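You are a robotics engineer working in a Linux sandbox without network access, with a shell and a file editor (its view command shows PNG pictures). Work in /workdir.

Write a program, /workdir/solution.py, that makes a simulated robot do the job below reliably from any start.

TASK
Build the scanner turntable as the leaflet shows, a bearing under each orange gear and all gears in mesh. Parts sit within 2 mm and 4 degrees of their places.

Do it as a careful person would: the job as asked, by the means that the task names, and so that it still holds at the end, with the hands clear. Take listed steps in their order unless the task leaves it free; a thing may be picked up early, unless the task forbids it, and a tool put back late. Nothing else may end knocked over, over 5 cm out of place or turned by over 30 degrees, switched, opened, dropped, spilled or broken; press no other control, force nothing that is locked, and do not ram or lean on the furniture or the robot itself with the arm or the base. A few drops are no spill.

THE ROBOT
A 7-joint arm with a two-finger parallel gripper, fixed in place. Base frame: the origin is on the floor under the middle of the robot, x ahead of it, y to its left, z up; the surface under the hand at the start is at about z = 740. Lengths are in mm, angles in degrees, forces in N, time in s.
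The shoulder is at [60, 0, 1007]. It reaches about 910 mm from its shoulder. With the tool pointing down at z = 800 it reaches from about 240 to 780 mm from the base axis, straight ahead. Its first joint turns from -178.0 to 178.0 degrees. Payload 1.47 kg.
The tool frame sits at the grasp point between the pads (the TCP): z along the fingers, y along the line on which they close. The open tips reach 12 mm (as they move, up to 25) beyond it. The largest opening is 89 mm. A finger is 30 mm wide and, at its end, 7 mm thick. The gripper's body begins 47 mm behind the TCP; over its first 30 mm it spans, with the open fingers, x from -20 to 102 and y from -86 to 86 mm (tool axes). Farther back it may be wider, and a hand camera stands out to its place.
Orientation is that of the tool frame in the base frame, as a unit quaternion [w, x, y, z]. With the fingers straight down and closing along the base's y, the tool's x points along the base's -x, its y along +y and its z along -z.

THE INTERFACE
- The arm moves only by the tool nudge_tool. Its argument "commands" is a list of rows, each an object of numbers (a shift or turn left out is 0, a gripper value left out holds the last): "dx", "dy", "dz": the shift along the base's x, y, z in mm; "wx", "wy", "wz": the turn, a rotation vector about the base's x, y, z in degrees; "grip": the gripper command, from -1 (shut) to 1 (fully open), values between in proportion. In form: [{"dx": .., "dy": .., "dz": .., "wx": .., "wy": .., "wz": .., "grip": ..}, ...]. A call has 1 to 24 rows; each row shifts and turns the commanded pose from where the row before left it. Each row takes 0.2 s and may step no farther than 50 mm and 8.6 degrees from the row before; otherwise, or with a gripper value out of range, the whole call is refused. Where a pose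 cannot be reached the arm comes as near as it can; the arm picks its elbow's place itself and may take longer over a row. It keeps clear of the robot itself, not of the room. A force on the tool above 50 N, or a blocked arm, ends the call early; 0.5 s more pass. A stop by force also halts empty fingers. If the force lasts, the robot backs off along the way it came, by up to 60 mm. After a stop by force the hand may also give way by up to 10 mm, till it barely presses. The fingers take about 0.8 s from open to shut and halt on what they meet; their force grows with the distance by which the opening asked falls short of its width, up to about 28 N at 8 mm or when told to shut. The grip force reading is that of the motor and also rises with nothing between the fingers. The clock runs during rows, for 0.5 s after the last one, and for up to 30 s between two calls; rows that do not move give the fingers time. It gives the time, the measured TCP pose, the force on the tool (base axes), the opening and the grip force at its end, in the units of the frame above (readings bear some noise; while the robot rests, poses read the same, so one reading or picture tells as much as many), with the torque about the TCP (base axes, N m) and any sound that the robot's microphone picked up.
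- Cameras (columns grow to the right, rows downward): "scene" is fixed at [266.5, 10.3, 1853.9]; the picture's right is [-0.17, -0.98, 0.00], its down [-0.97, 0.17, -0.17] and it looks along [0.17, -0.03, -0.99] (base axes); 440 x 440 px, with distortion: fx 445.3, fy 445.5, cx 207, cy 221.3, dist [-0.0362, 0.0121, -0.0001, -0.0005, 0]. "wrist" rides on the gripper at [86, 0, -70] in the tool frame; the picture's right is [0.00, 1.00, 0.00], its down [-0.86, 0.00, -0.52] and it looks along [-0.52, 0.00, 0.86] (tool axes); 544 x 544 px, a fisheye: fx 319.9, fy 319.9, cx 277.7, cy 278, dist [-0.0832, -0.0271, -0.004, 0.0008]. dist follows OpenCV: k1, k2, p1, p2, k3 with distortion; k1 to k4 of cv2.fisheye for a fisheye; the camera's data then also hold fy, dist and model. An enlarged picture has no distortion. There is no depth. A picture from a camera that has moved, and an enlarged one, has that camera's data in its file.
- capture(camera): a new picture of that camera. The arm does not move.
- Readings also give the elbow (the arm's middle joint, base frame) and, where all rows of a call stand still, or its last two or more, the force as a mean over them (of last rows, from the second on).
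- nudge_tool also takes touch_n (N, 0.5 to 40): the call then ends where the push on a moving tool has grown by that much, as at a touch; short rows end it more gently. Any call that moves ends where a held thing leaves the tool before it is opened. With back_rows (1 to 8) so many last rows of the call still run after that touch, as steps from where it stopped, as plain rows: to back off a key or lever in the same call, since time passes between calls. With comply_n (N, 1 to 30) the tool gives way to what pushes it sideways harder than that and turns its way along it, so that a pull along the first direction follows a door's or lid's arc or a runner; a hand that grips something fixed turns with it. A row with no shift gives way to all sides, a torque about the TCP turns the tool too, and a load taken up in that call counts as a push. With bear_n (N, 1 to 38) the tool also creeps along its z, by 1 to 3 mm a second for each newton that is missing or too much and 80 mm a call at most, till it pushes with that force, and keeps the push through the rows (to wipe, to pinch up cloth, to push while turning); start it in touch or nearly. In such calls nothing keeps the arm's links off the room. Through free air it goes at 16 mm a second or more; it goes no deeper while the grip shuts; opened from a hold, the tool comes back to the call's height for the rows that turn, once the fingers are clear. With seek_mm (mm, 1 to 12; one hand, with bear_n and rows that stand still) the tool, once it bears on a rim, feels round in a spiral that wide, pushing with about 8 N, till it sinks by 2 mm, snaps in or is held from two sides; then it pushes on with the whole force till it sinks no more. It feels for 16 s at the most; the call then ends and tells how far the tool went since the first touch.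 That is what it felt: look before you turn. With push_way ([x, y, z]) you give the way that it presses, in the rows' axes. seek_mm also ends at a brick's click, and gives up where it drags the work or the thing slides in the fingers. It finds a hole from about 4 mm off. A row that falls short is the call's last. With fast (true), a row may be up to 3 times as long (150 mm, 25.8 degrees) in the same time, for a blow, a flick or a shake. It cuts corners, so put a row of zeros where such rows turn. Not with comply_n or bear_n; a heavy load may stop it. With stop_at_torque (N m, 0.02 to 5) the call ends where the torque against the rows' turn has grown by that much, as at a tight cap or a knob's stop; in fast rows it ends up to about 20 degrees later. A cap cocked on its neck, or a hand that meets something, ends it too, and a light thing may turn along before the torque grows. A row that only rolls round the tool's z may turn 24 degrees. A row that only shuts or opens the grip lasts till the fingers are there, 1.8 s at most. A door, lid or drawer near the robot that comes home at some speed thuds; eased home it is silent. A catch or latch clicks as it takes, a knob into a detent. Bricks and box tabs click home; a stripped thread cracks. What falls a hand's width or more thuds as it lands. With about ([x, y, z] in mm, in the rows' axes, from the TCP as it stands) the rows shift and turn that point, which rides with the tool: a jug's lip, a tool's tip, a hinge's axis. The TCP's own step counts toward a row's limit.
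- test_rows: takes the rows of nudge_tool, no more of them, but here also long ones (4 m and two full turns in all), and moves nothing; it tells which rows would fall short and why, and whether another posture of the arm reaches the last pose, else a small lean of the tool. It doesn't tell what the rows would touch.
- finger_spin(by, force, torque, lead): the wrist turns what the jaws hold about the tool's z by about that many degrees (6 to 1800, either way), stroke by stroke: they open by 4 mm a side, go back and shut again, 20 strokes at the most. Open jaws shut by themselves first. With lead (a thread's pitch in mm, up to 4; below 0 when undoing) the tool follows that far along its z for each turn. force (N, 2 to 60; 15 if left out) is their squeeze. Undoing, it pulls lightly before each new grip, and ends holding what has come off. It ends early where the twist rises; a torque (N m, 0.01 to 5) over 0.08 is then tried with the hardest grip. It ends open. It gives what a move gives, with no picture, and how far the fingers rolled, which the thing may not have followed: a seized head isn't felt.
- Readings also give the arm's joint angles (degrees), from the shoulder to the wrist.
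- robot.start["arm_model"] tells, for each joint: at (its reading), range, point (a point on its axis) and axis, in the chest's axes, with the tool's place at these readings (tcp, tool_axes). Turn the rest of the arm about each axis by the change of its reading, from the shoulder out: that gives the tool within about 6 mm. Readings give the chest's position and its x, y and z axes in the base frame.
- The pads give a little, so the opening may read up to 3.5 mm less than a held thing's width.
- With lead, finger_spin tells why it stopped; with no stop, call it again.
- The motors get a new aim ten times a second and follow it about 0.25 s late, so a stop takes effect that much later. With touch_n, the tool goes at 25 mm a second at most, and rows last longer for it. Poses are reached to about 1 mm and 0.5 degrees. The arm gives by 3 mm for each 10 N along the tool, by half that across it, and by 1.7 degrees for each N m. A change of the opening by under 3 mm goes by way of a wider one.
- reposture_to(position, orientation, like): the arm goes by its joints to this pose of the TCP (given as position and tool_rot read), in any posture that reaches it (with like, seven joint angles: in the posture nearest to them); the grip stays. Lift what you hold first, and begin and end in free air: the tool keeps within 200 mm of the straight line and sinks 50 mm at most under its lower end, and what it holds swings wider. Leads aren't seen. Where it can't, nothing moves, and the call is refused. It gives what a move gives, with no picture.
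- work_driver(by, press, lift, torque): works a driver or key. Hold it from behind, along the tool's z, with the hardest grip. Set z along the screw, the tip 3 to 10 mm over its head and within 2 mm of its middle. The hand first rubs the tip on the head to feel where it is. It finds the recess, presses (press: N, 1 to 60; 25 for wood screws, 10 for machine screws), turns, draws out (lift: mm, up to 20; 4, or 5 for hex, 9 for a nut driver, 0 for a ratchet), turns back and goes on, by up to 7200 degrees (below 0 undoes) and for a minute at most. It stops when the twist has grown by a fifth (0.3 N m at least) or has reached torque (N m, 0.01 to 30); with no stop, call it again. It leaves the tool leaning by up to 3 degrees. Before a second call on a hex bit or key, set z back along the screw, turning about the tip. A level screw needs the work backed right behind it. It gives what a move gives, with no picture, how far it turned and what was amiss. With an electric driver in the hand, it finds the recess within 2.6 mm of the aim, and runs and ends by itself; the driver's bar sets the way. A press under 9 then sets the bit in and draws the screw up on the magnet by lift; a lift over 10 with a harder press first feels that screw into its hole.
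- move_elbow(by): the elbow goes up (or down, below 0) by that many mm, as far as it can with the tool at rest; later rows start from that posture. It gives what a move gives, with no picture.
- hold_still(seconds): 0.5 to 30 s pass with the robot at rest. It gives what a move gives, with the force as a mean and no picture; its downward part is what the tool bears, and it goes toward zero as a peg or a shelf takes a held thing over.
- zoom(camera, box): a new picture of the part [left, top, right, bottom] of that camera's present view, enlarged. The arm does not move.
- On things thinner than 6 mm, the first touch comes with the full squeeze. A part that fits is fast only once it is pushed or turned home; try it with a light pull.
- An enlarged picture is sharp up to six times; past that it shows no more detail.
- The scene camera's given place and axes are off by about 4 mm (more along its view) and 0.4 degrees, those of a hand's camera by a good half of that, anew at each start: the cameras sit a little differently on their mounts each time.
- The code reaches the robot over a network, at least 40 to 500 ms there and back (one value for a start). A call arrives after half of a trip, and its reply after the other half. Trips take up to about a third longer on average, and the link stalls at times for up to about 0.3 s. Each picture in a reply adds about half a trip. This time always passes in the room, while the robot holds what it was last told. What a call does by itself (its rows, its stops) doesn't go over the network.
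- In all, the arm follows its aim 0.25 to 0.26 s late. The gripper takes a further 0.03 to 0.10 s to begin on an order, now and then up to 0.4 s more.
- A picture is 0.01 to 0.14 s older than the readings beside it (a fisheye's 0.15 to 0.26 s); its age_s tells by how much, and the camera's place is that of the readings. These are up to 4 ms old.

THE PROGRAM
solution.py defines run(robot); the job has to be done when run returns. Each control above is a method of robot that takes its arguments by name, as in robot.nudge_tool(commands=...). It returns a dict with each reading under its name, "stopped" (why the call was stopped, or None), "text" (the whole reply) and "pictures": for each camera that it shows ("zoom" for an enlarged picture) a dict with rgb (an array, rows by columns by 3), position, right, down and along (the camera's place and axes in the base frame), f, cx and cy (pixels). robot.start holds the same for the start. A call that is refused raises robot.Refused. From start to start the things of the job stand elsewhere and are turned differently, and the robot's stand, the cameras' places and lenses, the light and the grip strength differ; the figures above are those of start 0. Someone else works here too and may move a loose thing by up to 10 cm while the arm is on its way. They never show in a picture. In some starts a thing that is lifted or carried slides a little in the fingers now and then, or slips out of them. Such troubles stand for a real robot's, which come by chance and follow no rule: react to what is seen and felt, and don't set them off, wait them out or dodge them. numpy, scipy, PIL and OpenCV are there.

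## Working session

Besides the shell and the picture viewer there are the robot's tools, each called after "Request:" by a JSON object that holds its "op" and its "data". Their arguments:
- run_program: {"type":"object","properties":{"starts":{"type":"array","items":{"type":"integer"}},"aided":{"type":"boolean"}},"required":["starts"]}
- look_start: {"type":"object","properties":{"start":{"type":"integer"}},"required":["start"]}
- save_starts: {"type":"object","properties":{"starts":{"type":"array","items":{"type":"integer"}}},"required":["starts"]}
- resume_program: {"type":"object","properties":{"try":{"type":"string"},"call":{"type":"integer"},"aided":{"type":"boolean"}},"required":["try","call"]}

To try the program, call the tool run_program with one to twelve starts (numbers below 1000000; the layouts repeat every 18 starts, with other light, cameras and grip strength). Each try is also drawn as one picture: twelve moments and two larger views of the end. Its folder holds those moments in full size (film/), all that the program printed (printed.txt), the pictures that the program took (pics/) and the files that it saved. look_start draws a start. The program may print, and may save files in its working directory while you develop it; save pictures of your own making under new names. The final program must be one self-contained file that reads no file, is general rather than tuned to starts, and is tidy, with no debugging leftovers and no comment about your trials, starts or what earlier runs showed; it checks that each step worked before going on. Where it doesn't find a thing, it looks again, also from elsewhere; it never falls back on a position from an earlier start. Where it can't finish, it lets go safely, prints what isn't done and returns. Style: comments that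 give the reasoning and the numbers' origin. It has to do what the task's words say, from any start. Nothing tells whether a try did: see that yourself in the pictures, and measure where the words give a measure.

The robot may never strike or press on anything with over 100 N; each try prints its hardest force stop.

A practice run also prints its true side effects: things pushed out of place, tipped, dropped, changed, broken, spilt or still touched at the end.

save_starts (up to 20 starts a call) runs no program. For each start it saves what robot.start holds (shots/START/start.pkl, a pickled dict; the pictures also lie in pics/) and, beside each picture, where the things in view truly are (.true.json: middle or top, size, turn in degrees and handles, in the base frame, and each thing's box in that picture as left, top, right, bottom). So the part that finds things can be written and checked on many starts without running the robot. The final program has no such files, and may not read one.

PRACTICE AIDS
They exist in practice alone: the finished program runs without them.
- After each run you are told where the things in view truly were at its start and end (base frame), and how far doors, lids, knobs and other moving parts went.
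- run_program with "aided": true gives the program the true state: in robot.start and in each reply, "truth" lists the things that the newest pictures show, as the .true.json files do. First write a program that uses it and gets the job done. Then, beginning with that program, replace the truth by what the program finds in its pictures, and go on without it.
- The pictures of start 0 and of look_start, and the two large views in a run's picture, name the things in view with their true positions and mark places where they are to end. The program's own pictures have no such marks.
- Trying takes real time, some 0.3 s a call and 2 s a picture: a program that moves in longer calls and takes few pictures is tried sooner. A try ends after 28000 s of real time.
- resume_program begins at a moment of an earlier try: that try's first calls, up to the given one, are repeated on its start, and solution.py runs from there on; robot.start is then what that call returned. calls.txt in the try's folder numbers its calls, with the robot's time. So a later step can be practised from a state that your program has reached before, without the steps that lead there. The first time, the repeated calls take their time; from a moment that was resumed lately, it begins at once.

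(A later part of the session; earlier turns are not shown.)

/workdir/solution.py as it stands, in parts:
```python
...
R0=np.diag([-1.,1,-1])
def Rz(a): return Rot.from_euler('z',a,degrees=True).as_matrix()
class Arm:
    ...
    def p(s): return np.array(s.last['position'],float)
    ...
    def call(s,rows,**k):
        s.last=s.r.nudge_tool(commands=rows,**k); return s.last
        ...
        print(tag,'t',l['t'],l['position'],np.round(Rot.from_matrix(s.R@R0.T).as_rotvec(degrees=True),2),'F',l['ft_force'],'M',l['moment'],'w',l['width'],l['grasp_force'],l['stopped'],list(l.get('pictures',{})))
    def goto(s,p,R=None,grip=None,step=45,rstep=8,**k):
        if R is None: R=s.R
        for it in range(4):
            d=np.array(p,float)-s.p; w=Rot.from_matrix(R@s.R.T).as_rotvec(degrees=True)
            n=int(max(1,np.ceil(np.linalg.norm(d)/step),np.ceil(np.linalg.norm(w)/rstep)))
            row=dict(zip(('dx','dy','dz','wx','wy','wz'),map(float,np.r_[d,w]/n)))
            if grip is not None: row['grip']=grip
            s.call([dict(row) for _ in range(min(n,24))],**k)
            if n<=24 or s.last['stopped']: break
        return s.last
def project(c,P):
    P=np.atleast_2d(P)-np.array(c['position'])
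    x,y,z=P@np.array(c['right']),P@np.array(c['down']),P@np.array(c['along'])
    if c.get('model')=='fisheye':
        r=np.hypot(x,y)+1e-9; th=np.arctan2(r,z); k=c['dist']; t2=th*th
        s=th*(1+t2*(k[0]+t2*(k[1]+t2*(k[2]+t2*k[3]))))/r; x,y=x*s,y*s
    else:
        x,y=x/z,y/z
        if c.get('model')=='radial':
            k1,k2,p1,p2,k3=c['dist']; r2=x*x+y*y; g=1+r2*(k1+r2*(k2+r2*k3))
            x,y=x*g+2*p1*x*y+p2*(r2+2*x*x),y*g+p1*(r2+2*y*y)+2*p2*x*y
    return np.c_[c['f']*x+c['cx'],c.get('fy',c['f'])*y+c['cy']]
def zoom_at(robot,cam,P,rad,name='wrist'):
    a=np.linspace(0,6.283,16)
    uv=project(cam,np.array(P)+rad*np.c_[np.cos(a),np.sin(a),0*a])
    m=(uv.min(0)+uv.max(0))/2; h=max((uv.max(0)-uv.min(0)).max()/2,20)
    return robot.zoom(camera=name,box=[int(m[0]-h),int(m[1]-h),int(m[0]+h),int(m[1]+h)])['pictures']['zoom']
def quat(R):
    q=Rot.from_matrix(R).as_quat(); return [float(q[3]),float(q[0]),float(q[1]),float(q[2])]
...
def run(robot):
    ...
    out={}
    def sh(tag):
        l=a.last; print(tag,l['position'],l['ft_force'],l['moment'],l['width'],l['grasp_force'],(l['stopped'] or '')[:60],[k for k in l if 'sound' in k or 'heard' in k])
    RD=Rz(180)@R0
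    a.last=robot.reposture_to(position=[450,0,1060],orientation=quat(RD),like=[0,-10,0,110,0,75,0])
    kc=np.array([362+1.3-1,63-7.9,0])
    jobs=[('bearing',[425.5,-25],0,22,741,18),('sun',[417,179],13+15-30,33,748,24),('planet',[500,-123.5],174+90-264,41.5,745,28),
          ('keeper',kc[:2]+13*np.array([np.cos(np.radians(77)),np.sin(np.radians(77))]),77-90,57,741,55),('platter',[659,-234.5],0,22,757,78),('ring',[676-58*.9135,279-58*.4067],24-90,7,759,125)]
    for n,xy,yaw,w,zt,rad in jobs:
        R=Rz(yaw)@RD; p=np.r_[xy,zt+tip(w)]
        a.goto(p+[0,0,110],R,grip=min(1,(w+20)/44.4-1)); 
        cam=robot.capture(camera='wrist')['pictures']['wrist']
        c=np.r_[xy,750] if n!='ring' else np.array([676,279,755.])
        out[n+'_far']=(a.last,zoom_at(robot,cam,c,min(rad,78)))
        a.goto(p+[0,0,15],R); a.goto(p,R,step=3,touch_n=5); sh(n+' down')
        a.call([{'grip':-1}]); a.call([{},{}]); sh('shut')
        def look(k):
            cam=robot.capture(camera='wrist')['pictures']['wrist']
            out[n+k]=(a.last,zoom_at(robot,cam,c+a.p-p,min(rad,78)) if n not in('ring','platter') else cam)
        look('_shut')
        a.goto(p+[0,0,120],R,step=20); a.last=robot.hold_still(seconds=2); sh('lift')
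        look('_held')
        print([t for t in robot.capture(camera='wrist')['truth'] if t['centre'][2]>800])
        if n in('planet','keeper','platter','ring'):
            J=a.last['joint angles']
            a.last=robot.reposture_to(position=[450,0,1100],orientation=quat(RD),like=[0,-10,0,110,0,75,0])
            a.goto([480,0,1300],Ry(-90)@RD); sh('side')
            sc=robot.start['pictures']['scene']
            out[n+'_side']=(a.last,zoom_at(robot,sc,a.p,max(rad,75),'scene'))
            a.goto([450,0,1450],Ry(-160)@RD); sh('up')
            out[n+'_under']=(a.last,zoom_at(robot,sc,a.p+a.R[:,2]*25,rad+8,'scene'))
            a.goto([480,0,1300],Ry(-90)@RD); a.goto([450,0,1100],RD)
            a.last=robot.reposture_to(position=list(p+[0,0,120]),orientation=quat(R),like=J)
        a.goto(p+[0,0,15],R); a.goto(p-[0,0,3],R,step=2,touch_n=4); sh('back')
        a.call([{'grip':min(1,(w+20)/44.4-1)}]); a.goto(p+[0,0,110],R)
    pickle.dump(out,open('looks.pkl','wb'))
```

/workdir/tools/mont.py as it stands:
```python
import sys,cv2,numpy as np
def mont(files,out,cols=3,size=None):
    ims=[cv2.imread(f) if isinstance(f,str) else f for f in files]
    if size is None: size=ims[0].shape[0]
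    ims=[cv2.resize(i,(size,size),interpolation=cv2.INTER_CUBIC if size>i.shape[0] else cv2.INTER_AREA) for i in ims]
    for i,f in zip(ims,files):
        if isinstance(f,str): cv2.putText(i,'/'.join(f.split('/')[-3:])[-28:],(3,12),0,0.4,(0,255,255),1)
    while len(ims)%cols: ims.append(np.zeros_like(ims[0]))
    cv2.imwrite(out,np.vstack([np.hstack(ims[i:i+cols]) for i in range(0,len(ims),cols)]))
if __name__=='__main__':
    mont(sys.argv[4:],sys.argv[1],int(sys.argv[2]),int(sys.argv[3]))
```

Request:
{"op": "run_program", "data": {"starts": [0], "aided": true}}

```text
start 0: the program crashed; ended at 79 s after 59 calls; force stops 0; side effects: tt planet2 is still touched; picture: runs/006_start0/film.png
truly, at the start (base frame, mm): turntable base middle [569.0, 20.0, 770.0], turned 88.0 degrees; ball bearing middle [507.0, 290.0, 743.0], turned 14.0 degrees; planet gear middle [308.0, -276.0, 747.0], turned -132.0 degrees; ball bearing middle [511.0, -325.0, 743.0], turned 72.0 degrees; planet gear middle [524.0, -244.0, 747.0], turned 104.0 degrees; ball bearing middle [425.0, -25.0, 743.0], turned -30.0 degrees; planet gear middle [499.0, -124.0, 747.0], turned 174.0 degrees; sun gear middle [416.0, 179.0, 747.0], turned 13.0 degrees; ring gear middle [676.0, 279.0, 755.0], turned 176.0 degrees; gear keeper middle [362.0, 63.0, 744.0], turned -13.0 degrees; turntable platter middle [658.0, -235.0, 758.0], turned 20.0 degrees
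truly, at the end (base frame, mm): turntable base middle [569.0, 20.0, 770.0], turned 88.0 degrees; ball bearing middle [507.0, 290.0, 743.0], turned 14.0 degrees; planet gear middle [308.0, -276.0, 747.0], turned -132.0 degrees; ball bearing middle [511.0, -325.0, 743.0], turned 72.0 degrees; planet gear middle [524.0, -244.0, 747.0], turned 104.0 degrees; ball bearing middle [426.0, -24.0, 743.0], turned -30.0 degrees; planet gear middle [447.0, 0.0, 1080.0], turned 174.0 degrees; sun gear middle [416.0, 179.0, 747.0], turned 13.0 degrees; ring gear middle [676.0, 279.0, 755.0], turned 176.0 degrees; gear keeper middle [362.0, 63.0, 744.0], turned -13.0 degrees; turntable platter middle [658.0, -235.0, 758.0], turned 20.0 degrees
 -0.01] 41.9 0.1  []
shut [424.2, -25.3, 765.8] [-0.5, 0.3, 0.7] [-0.01, 0.0, 0.01] 21.7 27.5  []
lift [426.5, -25.9, 886.7] [0.1, 0.5, 0.1] [-0.04, 0.01, -0.02] 21.7 27.5  []
[{'name': 'ball bearing', 'centre': [428.0, -26.0, 864.0], 'size': [22.0, 22.0, 7.0], 'yaw': -30.0, 'tilt': 1, 'foot_top_z': [861.0, 868.0]}, {'name': 'leaflet', 'centre': [859.0, -30.0, 873.0], 'size': [420.0, 193.0, 265.0], 'yaw': -90.0, 'tilt': 0, 'foot_top_z': [740.0, 1005.0]}]
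back [425.2, -24.3, 765.9] [0.1, 0.2, 0.2] [-0.02, -0.03, -0.01] 21.7 27.9 stopped in row 9: the force on the tool changed by as much a []
sun down [417.3, 178.4, 772.4] [-0.4, -0.2, -0.1] [-0.04, 0.03, 0.01] 52.8 0.0  []
shut [417.4, 178.9, 772.6] [-0.1, -0.2, 0.8] [-0.06, -0.02, 0.02] 33.5 28.1  []
lift [415.9, 179.0, 892.8] [-0.7, 0.8, -0.6] [-0.02, 0.0, -0.01] 33.5 27.6  []
[{'name': 'sun gear', 'centre': [414.0, 179.0, 867.0], 'size': [34.0, 34.0, 14.0], 'yaw': 13.0, 'tilt': 0, 'foot_top_z': [860.0, 875.0]}]
back [417.7, 178.8, 772.7] [-0.7, 0.2, 0.7] [-0.01, -0.04, 0.01] 33.5 28.0 stopped in row 9: the force on the tool changed by as much a []
planet down [500.6, -124.5, 768.3] [-0.4, -0.6, 1.1] [0.01, 0.02, 0.01] 61.3 0.1  []
shut [500.5, -124.3, 768.7] [0.2, 0.0, -0.5] [-0.01, 0.0, -0.01] 41.6 27.6  []
lift [500.4, -124.1, 889.9] [0.4, 1.4, -0.1] [-0.03, -0.01, 0.0] 41.6 28.2  []
[{'name': 'planet gear', 'centre': [499.0, -124.0, 868.0], 'size': [42.0, 42.0, 14.0], 'yaw': 174.0, 'tilt': 1, 'foot_top_z': [861.0, 876.0]}, {'name': 'leaflet', 'centre': [859.0, -30.0, 873.0], 'size': [420.0, 193.0, 265.0], 'yaw': -90.0, 'tilt': 0, 'foot_top_z': [740.0, 1005.0]}]
side [479.2, 0.5, 1299.7] [-0.3, -0.1, -0.2] [-0.04, 0.03, -0.01] 41.6 27.6  []
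up [450.9, -0.4, 1449.6] [-0.9, 0.1, -0.1] [0.03, 0.01, -0.01] 41.6 27.5  []
Traceback (most recent call last):
  File "solution.py", line 83, in run
    a.last=robot.reposture_to(position=list(p+[0,0,120]),orientation=quat(R),like=J)
           ~~~~~~~~~~~~~~~~~~^^^^^^^^^^^^^^^^^^^^^^^^^^^^^^^^^^^^^^^^^^^^^^^^^^^^^^^
Refused: it found no way there; nothing moved
```

```bash
cd /workdir; python3 - <<'E'
s=open('solution.py').read()
s=s.replace("a.last=robot.reposture_to(position=list(p+[0,0,120]),orientation=quat(R),like=J)","print(a.last['joint angles']); a.goto(p+[0,0,120],R)")
s=s.replace("            a.last=robot.reposture_to(position=[450,0,1100],orientation=quat(RD),like=[0,-10,0,110,0,75,0])","            a.goto([450,0,1100],RD)")
open('solution.py','w').write(s)
E
```

```text
(no output)
```

Request:
{"op": "run_program", "data": {"starts": [0], "aided": true}}

```text
start 0: the program crashed; ended at 153 s after 109 calls; force stops 0; side effects: none; picture: runs/007_start0/film.png
truly, at the start (base frame, mm): turntable base middle [569.0, 20.0, 770.0], turned 88.0 degrees; ball bearing middle [507.0, 290.0, 743.0], turned 14.0 degrees; planet gear middle [308.0, -276.0, 747.0], turned -132.0 degrees; ball bearing middle [511.0, -325.0, 743.0], turned 72.0 degrees; planet gear middle [524.0, -244.0, 747.0], turned 104.0 degrees; ball bearing middle [425.0, -25.0, 743.0], turned -30.0 degrees; planet gear middle [499.0, -124.0, 747.0], turned 174.0 degrees; sun gear middle [416.0, 179.0, 747.0], turned 13.0 degrees; ring gear middle [676.0, 279.0, 755.0], turned 176.0 degrees; gear keeper middle [362.0, 63.0, 744.0], turned -13.0 degrees; turntable platter middle [658.0, -235.0, 758.0], turned 20.0 degrees
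truly, at the end (base frame, mm): turntable base middle [569.0, 20.0, 770.0], turned 88.0 degrees; ball bearing middle [507.0, 290.0, 743.0], turned 14.0 degrees; ball bearing middle [511.0, -325.0, 743.0], turned 72.0 degrees; planet gear middle [524.0, -244.0, 747.0], turned 104.0 degrees; planet gear middle [495.0, -124.0, 747.0], turned 174.0 degrees; sun gear middle [416.0, 178.0, 747.0], turned 14.0 degrees; ring gear middle [676.0, 279.0, 755.0], turned 176.0 degrees; gear keeper middle [363.0, 63.0, 744.0], turned -11.0 degrees; turntable platter middle [658.0, -235.0, 758.0], turned 20.0 degrees
'tilt': 0, 'foot_top_z': [740.0, 1005.0]}]
side [479.7, 0.4, 1301.7] [-0.2, -0.4, -0.1] [0.01, -0.01, 0.02] 41.7 27.7  []
up [450.8, 0.8, 1449.9] [1.0, -0.1, -0.1] [0.02, -0.07, -0.01] 41.7 27.7  []
[130.0, -31.6, -97.5, 79.8, 148.9, -94.5, -151.8]
back [500.6, -124.0, 767.3] [0.5, -0.2, -1.5] [0.02, 0.0, -0.03] 41.7 27.4  []
keeper down [365.6, 67.8, 761.5] [-0.1, -0.2, 0.2] [-0.04, -0.05, -0.02] 77.7 0.1  []
shut [365.7, 67.7, 761.8] [0.2, -0.3, 0.8] [0.0, 0.0, -0.02] 57.4 27.7  []
lift [365.0, 68.3, 881.7] [0.6, 0.5, 0.4] [0.02, -0.02, -0.03] 57.4 27.9  []
[{'name': 'gear keeper', 'centre': [362.0, 64.0, 864.0], 'size': [74.0, 66.0, 9.0], 'yaw': -10.0, 'tilt': 0, 'foot_top_z': [860.0, 869.0]}]
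side [481.3, -0.2, 1300.0] [-1.2, -0.3, 0.1] [-0.02, 0.01, 0.0] 57.4 27.9  []
up [449.2, -0.4, 1450.6] [0.6, 0.5, -0.4] [0.04, -0.04, 0.01] 57.4 27.2  []
[129.6, -32.9, -95.6, 80.4, 147.3, -95.2, -150.4]
back [365.8, 67.5, 762.2] [0.6, -0.3, 0.7] [0.0, -0.03, 0.0] 57.1 26.9 stopped in row 10: the force on the tool changed by as much  []
platter down [601.5, -180.4, 862.6] [-0.1, 0.1, 0.5] [-0.02, -0.02, 0.02] 42.1 0.1  []
shut [601.5, -180.4, 862.6] [-0.2, 0.3, 0.0] [-0.02, -0.01, 0.03] 0.1 19.0  []
lift [602.1, -181.5, 863.6] [0.4, 0.2, -0.7] [-0.01, 0.0, -0.02] 0.1 19.3  []
[{'name': 'leaflet', 'centre': [859.0, -30.0, 873.0], 'size': [420.0, 193.0, 265.0], 'yaw': -90.0, 'tilt': 0, 'foot_top_z': [740.0, 1005.0]}]
side [479.1, 0.1, 1301.7] [-0.4, 0.0, 1.1] [-0.04, 0.04, 0.02] 0.1 18.6  []
up [450.7, -0.4, 1449.3] [-0.8, 0.1, -0.6] [-0.06, 0.0, 0.01] 0.1 19.2  []
Traceback (most recent call last):
  File "solution.py", line 81, in run
    out[n+'_under']=(a.last,zoom_at(robot,sc,a.p+a.R[:,2]*25,rad+8,'scene'))
                            ~~~~~~~^^^^^^^^^^^^^^^^^^^^^^^^^^^^^^^^^^^^^^^^
  File "solution.py", line 44, in zoom_at
    return robot.zoom(camera=name,box=[int(m[0]-h),int(m[1]-h),int(m[0]+h),int(m[1]+h)])['pictures']['zoom']
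           ~~~~~~~~~~^^^^^^^^^^^^^^^^^^^^^^^^^^^^^^^^^^^^^^^^^^^^^^^^^^^^^^^^^^^^^^^^^^^
Refused: -2 is not a number from 0 to 440
```

```bash
cd /workdir; ls runs/007_start0/pics/*zoom.png | wc -l; python3 tools/mont.py view/a.png 5 390 runs/007_start0/pics/*zoom.png
```

```text
18
```

View /workdir/view/a.png

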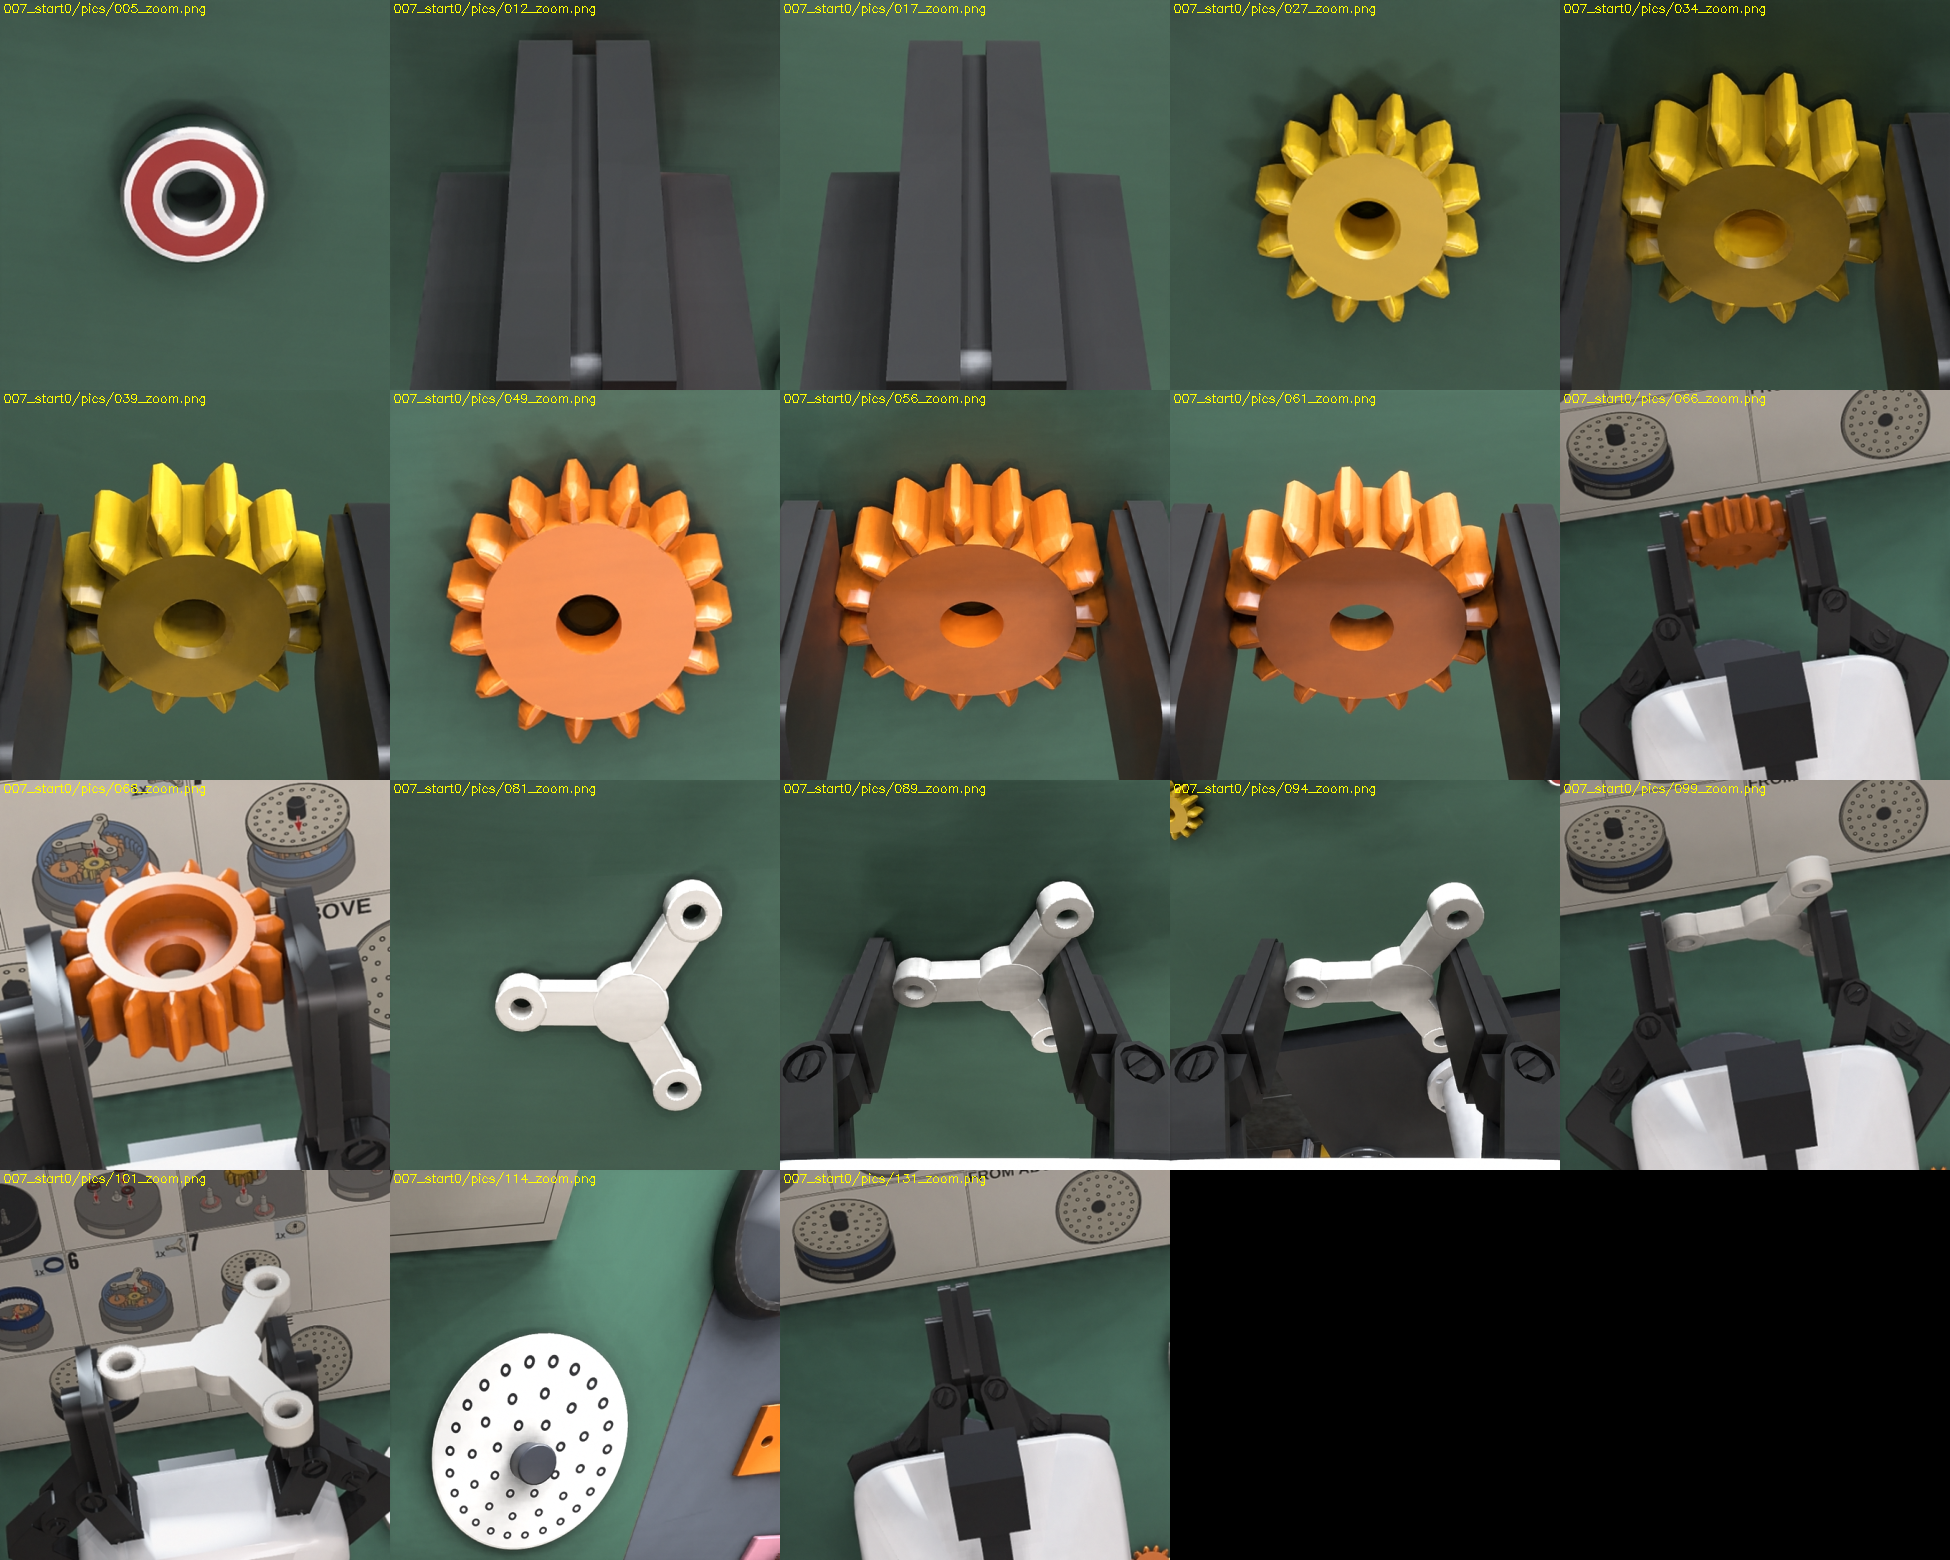

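```bash
cd /workdir; head -6 runs/007_start0/printed.txt | cut -c1-200; python3 - <<'E'
s=open('solution.py').read()
s=s.replace("for n,xy,yaw,w,zt,rad in jobs:","for n,xy,yaw,w,zt,rad in [jobs[0],jobs[5],jobs[4]]:")
s=s.replace("if n in('planet','keeper','platter','ring'):","pickle.dump(out,open('looks.pkl','wb'))\n        if n=='platter':")
s=s.replace("a.goto([450,0,1450]","a.goto([380,0,1450]")
s=s.replace("box=[int(m[0]-h),int(m[1]-h),int(m[0]+h),int(m[1]+h)]","box=[int(np.clip(v,0,cam['rgb'].shape[0])) for v in (m[0]-h,m[1]-h,m[0]+h,m[1]+h)]")
s=s.replace("    kc=","""    V=[]
    for yaw,off,z in [(180,-70,860),(180,0,850),(180,50,840),(100,0,850),(270,0,850),(30,30,840)]:
        R=Rz(yaw)@R0; p=np.array([569,20,0.])+R[:,0]*off; p[2]=z
        a.goto(p,R); robot.hold_still(seconds=0.5); cam=robot.capture(camera='wrist')['pictures']['wrist']
        V.append((a.last,cam,zoom_at(robot,cam,[569,20,782],50),zoom_at(robot,cam,[569,20,775],73)))
    out['base']=V; a.goto([500,0,900],RD)
    kc=""")
open('solution.py','w').write(s)
E
```

```text
bearing down [424.1, -25.7, 765.5] [-0.3, 0.1, 0.2] [-0.01, 0.0, -0.01] 41.9 0.1  []
shut [424.2, -25.3, 765.8] [-0.5, 0.3, 0.6] [-0.01, 0.0, 0.01] 0.0 19.5  []
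lift [426.3, -25.6, 886.5] [-0.4, -0.7, 0.5] [-0.01, 0.01, -0.02] 0.0 19.3  []
[{'name': 'leaflet', 'centre': [859.0, -30.0, 873.0], 'size': [420.0, 193.0, 265.0], 'yaw': -90.0, 'tilt': 0, 'foot_top_z': [740.0, 1005.0]}]
back [425.7, -24.4, 764.3] [0.0, 0.8, 0.9] [0.01, 0.01, -0.01] 0.0 19.7 stopped in row 9: the force on the tool changed by as much a []
sun down [416.9, 179.2, 772.4] [-0.1, -1.0, 0.5] [0.0, -0.03, -0.01] 52.8 0.1  []
```

Request:
{"op": "run_program", "data": {"starts": [0], "aided": true}}

```text
start 0: the program ran to its end; ended at 150 s after 103 calls; force stops 0; side effects: none; picture: runs/008_start0/film.png
truly, at the start (base frame, mm): turntable base middle [569.0, 20.0, 770.0], turned 88.0 degrees; ball bearing middle [507.0, 290.0, 743.0], turned 14.0 degrees; planet gear middle [308.0, -276.0, 747.0], turned -132.0 degrees; ball bearing middle [511.0, -325.0, 743.0], turned 72.0 degrees; planet gear middle [524.0, -244.0, 747.0], turned 104.0 degrees; ball bearing middle [425.0, -25.0, 743.0], turned -30.0 degrees; planet gear middle [499.0, -124.0, 747.0], turned 174.0 degrees; sun gear middle [416.0, 179.0, 747.0], turned 13.0 degrees; ring gear middle [676.0, 279.0, 755.0], turned 176.0 degrees; gear keeper middle [362.0, 63.0, 744.0], turned -13.0 degrees; turntable platter middle [658.0, -235.0, 758.0], turned 20.0 degrees
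truly, at the end (base frame, mm): turntable base middle [569.0, 20.0, 770.0], turned 88.0 degrees; ball bearing middle [507.0, 290.0, 743.0], turned 14.0 degrees; planet gear middle [308.0, -276.0, 747.0], turned -132.0 degrees; ball bearing middle [511.0, -325.0, 743.0], turned 72.0 degrees; planet gear middle [524.0, -244.0, 747.0], turned 104.0 degrees; ball bearing middle [425.0, -25.0, 743.0], turned -30.0 degrees; planet gear middle [499.0, -124.0, 747.0], turned 174.0 degrees; ring gear middle [676.0, 279.0, 755.0], turned 176.0 degrees; gear keeper middle [362.0, 63.0, 744.0], turned -13.0 degrees; turntable platter middle [658.0, -235.0, 758.0], turned 20.0 degrees; leaflet middle [859.0, -30.0, 873.0], turned -90.0 degrees
bearing down [535.0, 5.7, 844.9] [-0.7, 0.8, -0.5] [-0.01, 0.04, 0.02] 42.1 0.1  []
shut [535.0, 5.6, 845.0] [0.2, 0.4, 0.2] [0.0, 0.02, -0.02] 0.0 22.8  []
lift [535.0, 5.6, 845.0] [0.1, 0.2, -0.3] [-0.02, 0.0, -0.03] 0.0 22.6  []
[{'name': 'leaflet', 'centre': [859.0, -30.0, 873.0], 'size': [420.0, 193.0, 265.0], 'yaw': -90.0, 'tilt': 0, 'foot_top_z': [740.0, 1005.0]}]
back [535.0, 5.6, 845.0] [0.0, 0.1, 1.2] [0.0, 0.0, 0.01] 0.0 22.5  []
ring down [535.8, 26.0, 829.1] [0.7, -0.3, -0.3] [-0.01, -0.01, 0.01] 27.9 0.0  []
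shut [535.9, 26.1, 829.2] [0.0, 0.7, 0.0] [0.04, -0.01, 0.0] 0.2 22.8  []
lift [535.8, 26.9, 829.1] [0.0, 0.3, 1.0] [0.01, 0.03, 0.0] 0.2 23.0  []
[{'name': 'leaflet', 'centre': [859.0, -30.0, 873.0], 'size': [420.0, 193.0, 265.0], 'yaw': -90.0, 'tilt': 0, 'foot_top_z': [740.0, 1005.0]}]
back [536.5, 29.1, 824.8] [0.0, -0.6, 0.4] [-0.01, 0.01, 0.01] 0.2 23.0 stopped in row 7: the force on the tool changed by as much a []
platter down [526.3, -11.3, 800.8] [-1.6, -0.8, 3.2] [-0.07, -0.03, -0.05] 41.8 0.4 stopped in row 16: the force on the tool changed by as much  []
shut [526.1, -10.4, 799.8] [0.8, 0.2, 0.1] [0.01, 0.0, -0.02] 0.0 15.0  []
lift [526.1, -10.4, 799.8] [0.1, 1.3, -0.2] [0.0, -0.03, 0.02] 0.0 15.1  []
[{'name': 'leaflet', 'centre': [859.0, -30.0, 873.0], 'size': [420.0, 193.0, 265.0], 'yaw': -90.0, 'tilt': 0, 'foot_top_z': [740.0, 1005.0]}]
side [524.9, -9.8, 802.7] [-0.2, 0.1, -0.1] [0.03, 0.0, -0.04] 0.0 14.7  []
up [461.8, -5.8, 1088.3] [0.1, 0.1, -0.1] [0.0, 0.01, -0.02] 0.0 14.8  []
[-67.4, 41.1, 120.0, 135.8, -90.3, 127.2, -175.4]
back [479.6, -14.5, 986.8] [0.1, 0.5, 0.7] [0.02, -0.01, 0.02] 0.0 15.1  []
```

```bash
cd /workdir; python3 - <<'E'
s=open('solution.py').read()
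i=s.index("    def goto("); j=s.index("def project")
s=s[:i]+'''    def goto(s,p,R=None,grip=None,step=45,rstep=7,**k):
        if R is None: R=s.R
        RD=np.diag([1.,-1,-1])
        def split(p,R):
            t=Rot.align_vectors([R[:,2]],[[0,0,-1]])[0]; Y=t.as_matrix().T@R
            az=np.degrees(np.arctan2(p[1],p[0]-60)); y=np.degrees(np.arctan2(Y[1,0],Y[0,0]))
            return np.r_[t.as_rotvec(degrees=True)[:2],az+(y-az+180)%360-180]
        A,B=split(s.p,s.R),split(p,R); d=np.array(p,float)-s.p
        n=int(max(1,np.ceil(np.linalg.norm(d)/step),np.ceil(np.linalg.norm(B-A)/rstep)))
        Rs=[Rot.from_rotvec([v[0],v[1],0],degrees=True)*Rot.from_euler('z',v[2],degrees=True) for v in np.linspace(A,B,n+1)]
        rows=[dict(zip(('dx','dy','dz','wx','wy','wz'),map(float,np.r_[d/n,(b*a.inv()).as_rotvec(degrees=True)]))) for a,b in zip(Rs,Rs[1:])]
        if grip is not None: rows[0]['grip']=grip
        for i in range(0,n,24):
            if s.call(rows[i:i+24],**k)['stopped']: break
        if np.linalg.norm(s.p-p)>8: print('SHORT',p,s.last['text'])
        return s.last
'''+s[j:]
s=s.replace("[(180,-70,860),(180,0,850),(180,50,840),(100,0,850),(270,0,850),(30,30,840)]","[]")
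s=s.replace("        a.goto(p+[0,0,15],R); a.goto(p,R,step=3","""        if n=='ring':
            for k,dx in enumerate((-28,30)):
                a.goto(p+[0,0,60]+R[:,0]*dx,R); robot.hold_still(seconds=.5); out['ring%d'%k]=(a.last,zoom_at(robot,robot.capture(camera='wrist')['pictures']['wrist'],c,70))
            a.goto(p+[0,0,60],R)
        a.goto(p+[0,0,15],R); a.goto(p,R,step=3""")
open('solution.py','w').write(s)
E
```

```text
(no output)
```

Request:
{"op": "run_program", "data": {"starts": [0], "aided": true}}

```text
start 0: the program ran to its end; ended at 112 s after 73 calls; force stops 0; side effects: none; picture: runs/009_start0/film.png
truly, at the start (base frame, mm): turntable base middle [569.0, 20.0, 770.0], turned 88.0 degrees; ball bearing middle [507.0, 290.0, 743.0], turned 14.0 degrees; planet gear middle [308.0, -276.0, 747.0], turned -132.0 degrees; ball bearing middle [511.0, -325.0, 743.0], turned 72.0 degrees; planet gear middle [524.0, -244.0, 747.0], turned 104.0 degrees; ball bearing middle [425.0, -25.0, 743.0], turned -30.0 degrees; planet gear middle [499.0, -124.0, 747.0], turned 174.0 degrees; sun gear middle [416.0, 179.0, 747.0], turned 13.0 degrees; ring gear middle [676.0, 279.0, 755.0], turned 176.0 degrees; gear keeper middle [362.0, 63.0, 744.0], turned -13.0 degrees; turntable platter middle [658.0, -235.0, 758.0], turned 20.0 degrees
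truly, at the end (base frame, mm): turntable base middle [569.0, 20.0, 770.0], turned 88.0 degrees; ball bearing middle [507.0, 290.0, 743.0], turned 14.0 degrees; planet gear middle [308.0, -276.0, 747.0], turned -132.0 degrees; ball bearing middle [511.0, -325.0, 743.0], turned 72.0 degrees; planet gear middle [524.0, -244.0, 747.0], turned 104.0 degrees; ball bearing middle [426.0, -25.0, 743.0], turned -30.0 degrees; planet gear middle [499.0, -124.0, 747.0], turned 174.0 degrees; sun gear middle [416.0, 179.0, 747.0], turned 13.0 degrees; ring gear middle [677.0, 279.0, 755.0], turned 175.0 degrees; gear keeper middle [362.0, 63.0, 744.0], turned -13.0 degrees; turntable platter middle [598.0, -176.0, 758.0], turned 25.0 degrees; leaflet middle [859.0, -30.0, 873.0], turned -90.0 degrees; magnifying glass middle [820.0, -370.0, 749.0], turned 176.0 degrees; stepper driver middle [564.0, -470.0, 756.0], turned -86.0 degrees; stepper driver middle [516.0, -469.0, 756.0], turned -93.0 degrees; fan bridge middle [665.0, -480.0, 747.0], turned -87.0 degrees
.03, 0.01] 24.1 27.5  []
[129.9, -31.5, -97.2, 79.9, 148.6, -94.7, -151.7]
SHORT [ 659.  -234.5  902.3] t: 94.1
position: [564.4, -131.7, 989.6]
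tool_rot: [-0.001, 1.0, -0.001, -0.001]
ft_force: [-0.6, 0.4, -0.9]
moment: [-0.04, 0.03, 0.03]
width: 24.1
grasp_force: 27.7
joint angles: [147.7, -55.2, -122.4, 45.4, 135.9, -95.1, -175.1]
elbow: [300.7, -100.5, 1151.5]
out of reach, approached as far as the arm can: row 6 (row 6: joint 6, 7 at its end (1 is at the shoulder); short by 41.0 mm and 0.0 degrees)
joints allow a turn about the tool's z of: [360.0, 0.0]
chest position: [0.0, 0.0, 1007.0]
chest axes: [[1.0, 0.0, 0.0], [0.0, 1.0, 0.0], [0.0, 0.0, 1.0]]
SHORT [ 659.  -234.5  797.3] t: 95.2
position: [574.5, -143.8, 965.4]
tool_rot: [0.0, 1.0, -0.001, 0.003]
ft_force: [0.6, -0.4, -0.4]
moment: [-0.04, -0.02, 0.0]
width: 24.1
grasp_force: 28.0
joint angles: [148.0, -59.0, -121.5, 42.6, 132.8, -94.0, -176.4]
elbow: [311.0, -103.1, 1136.5]
out of reach, approached as far as the arm can: row 1 (row 1: joint 6, 7 at its end (1 is at the shoulder); short by 10.0 mm and 0.0 degrees)
joints allow a turn about the tool's z of: [360.0, 0.0]
chest position: [0.0, 0.0, 1007.0]
chest axes: [[1.0, 0.0, 0.0], [0.0, 1.0, 0.0], [0.0, 0.0, 1.0]]
SHORT [ 659.  -234.5  779.3] t: 109.2
position: [602.2, -175.7, 882.0]
tool_rot: [0.006, 1.0, -0.005, 0.019]
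ft_force: [0.1, 0.3, -1.1]
moment: [-0.02, 0.0, -0.03]
width: 24.1
grasp_force: 27.8
joint angles: [146.5, -74.6, -101.5, 37.6, 107.5, -93.2, -176.0]
elbow: [327.2, -116.4, 1075.1]
out of reach, approached as far as the arm can: row 7 (row 7: joint 6, 7 at its end (1 is at the shoulder); short by 3.0 mm and 0.0 degrees)
joints allow a turn about the tool's z of: [360.0, 0.0]
chest position: [0.0, 0.0, 1007.0]
chest axes: [[1.0, 0.0, 0.0], [0.0, 1.0, 0.0], [0.0, 0.0, 1.0]]
back [602.2, -175.7, 882.0] [0.1, 0.3, -1.1] [-0.02, 0.0, -0.03] 24.1 27.8  []
SHORT [ 659.  -234.5  892.3] t: 111.5
position: [602.2, -176.6, 882.2]
tool_rot: [0.006, 1.0, -0.005, 0.019]
ft_force: [0.6, 0.4, -0.2]
moment: [0.03, -0.04, 0.01]
width: 42.0
grasp_force: 0.0
joint angles: [146.6, -74.6, -101.5, 37.2, 107.4, -93.3, -176.3]
elbow: [328.0, -115.6, 1076.1]
out of reach, approached as far as the arm can: row 1 (row 1: joint 6, 7 at its end (1 is at the shoulder); short by 40.0 mm and 1.0 degrees)
joints allow a turn about the tool's z of: [360.0, 0.0]
chest position: [0.0, 0.0, 1007.0]
chest axes: [[1.0, 0.0, 0.0], [0.0, 1.0, 0.0], [0.0, 0.0, 1.0]]
```

```bash
cd /workdir; python3 - <<'E'
import sys,pickle; sys.path.insert(0,'tools')
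from mont import mont
L=pickle.load(open('runs/009_start0/looks.pkl','rb'))
print(list(L))
mont([v[1]['rgb'][:,:,::-1].copy() for k,v in L.items() if k!='base' and k!='ring_far'],'view/a.png',4,450)
E
```

```text
['base', 'bearing_far', 'bearing_shut', 'bearing_held', 'ring_far', 'ring0', 'ring1', 'ring_shut', 'ring_held', 'platter_far', 'platter_shut', 'platter_held', 'platter_side', 'platter_under']
```

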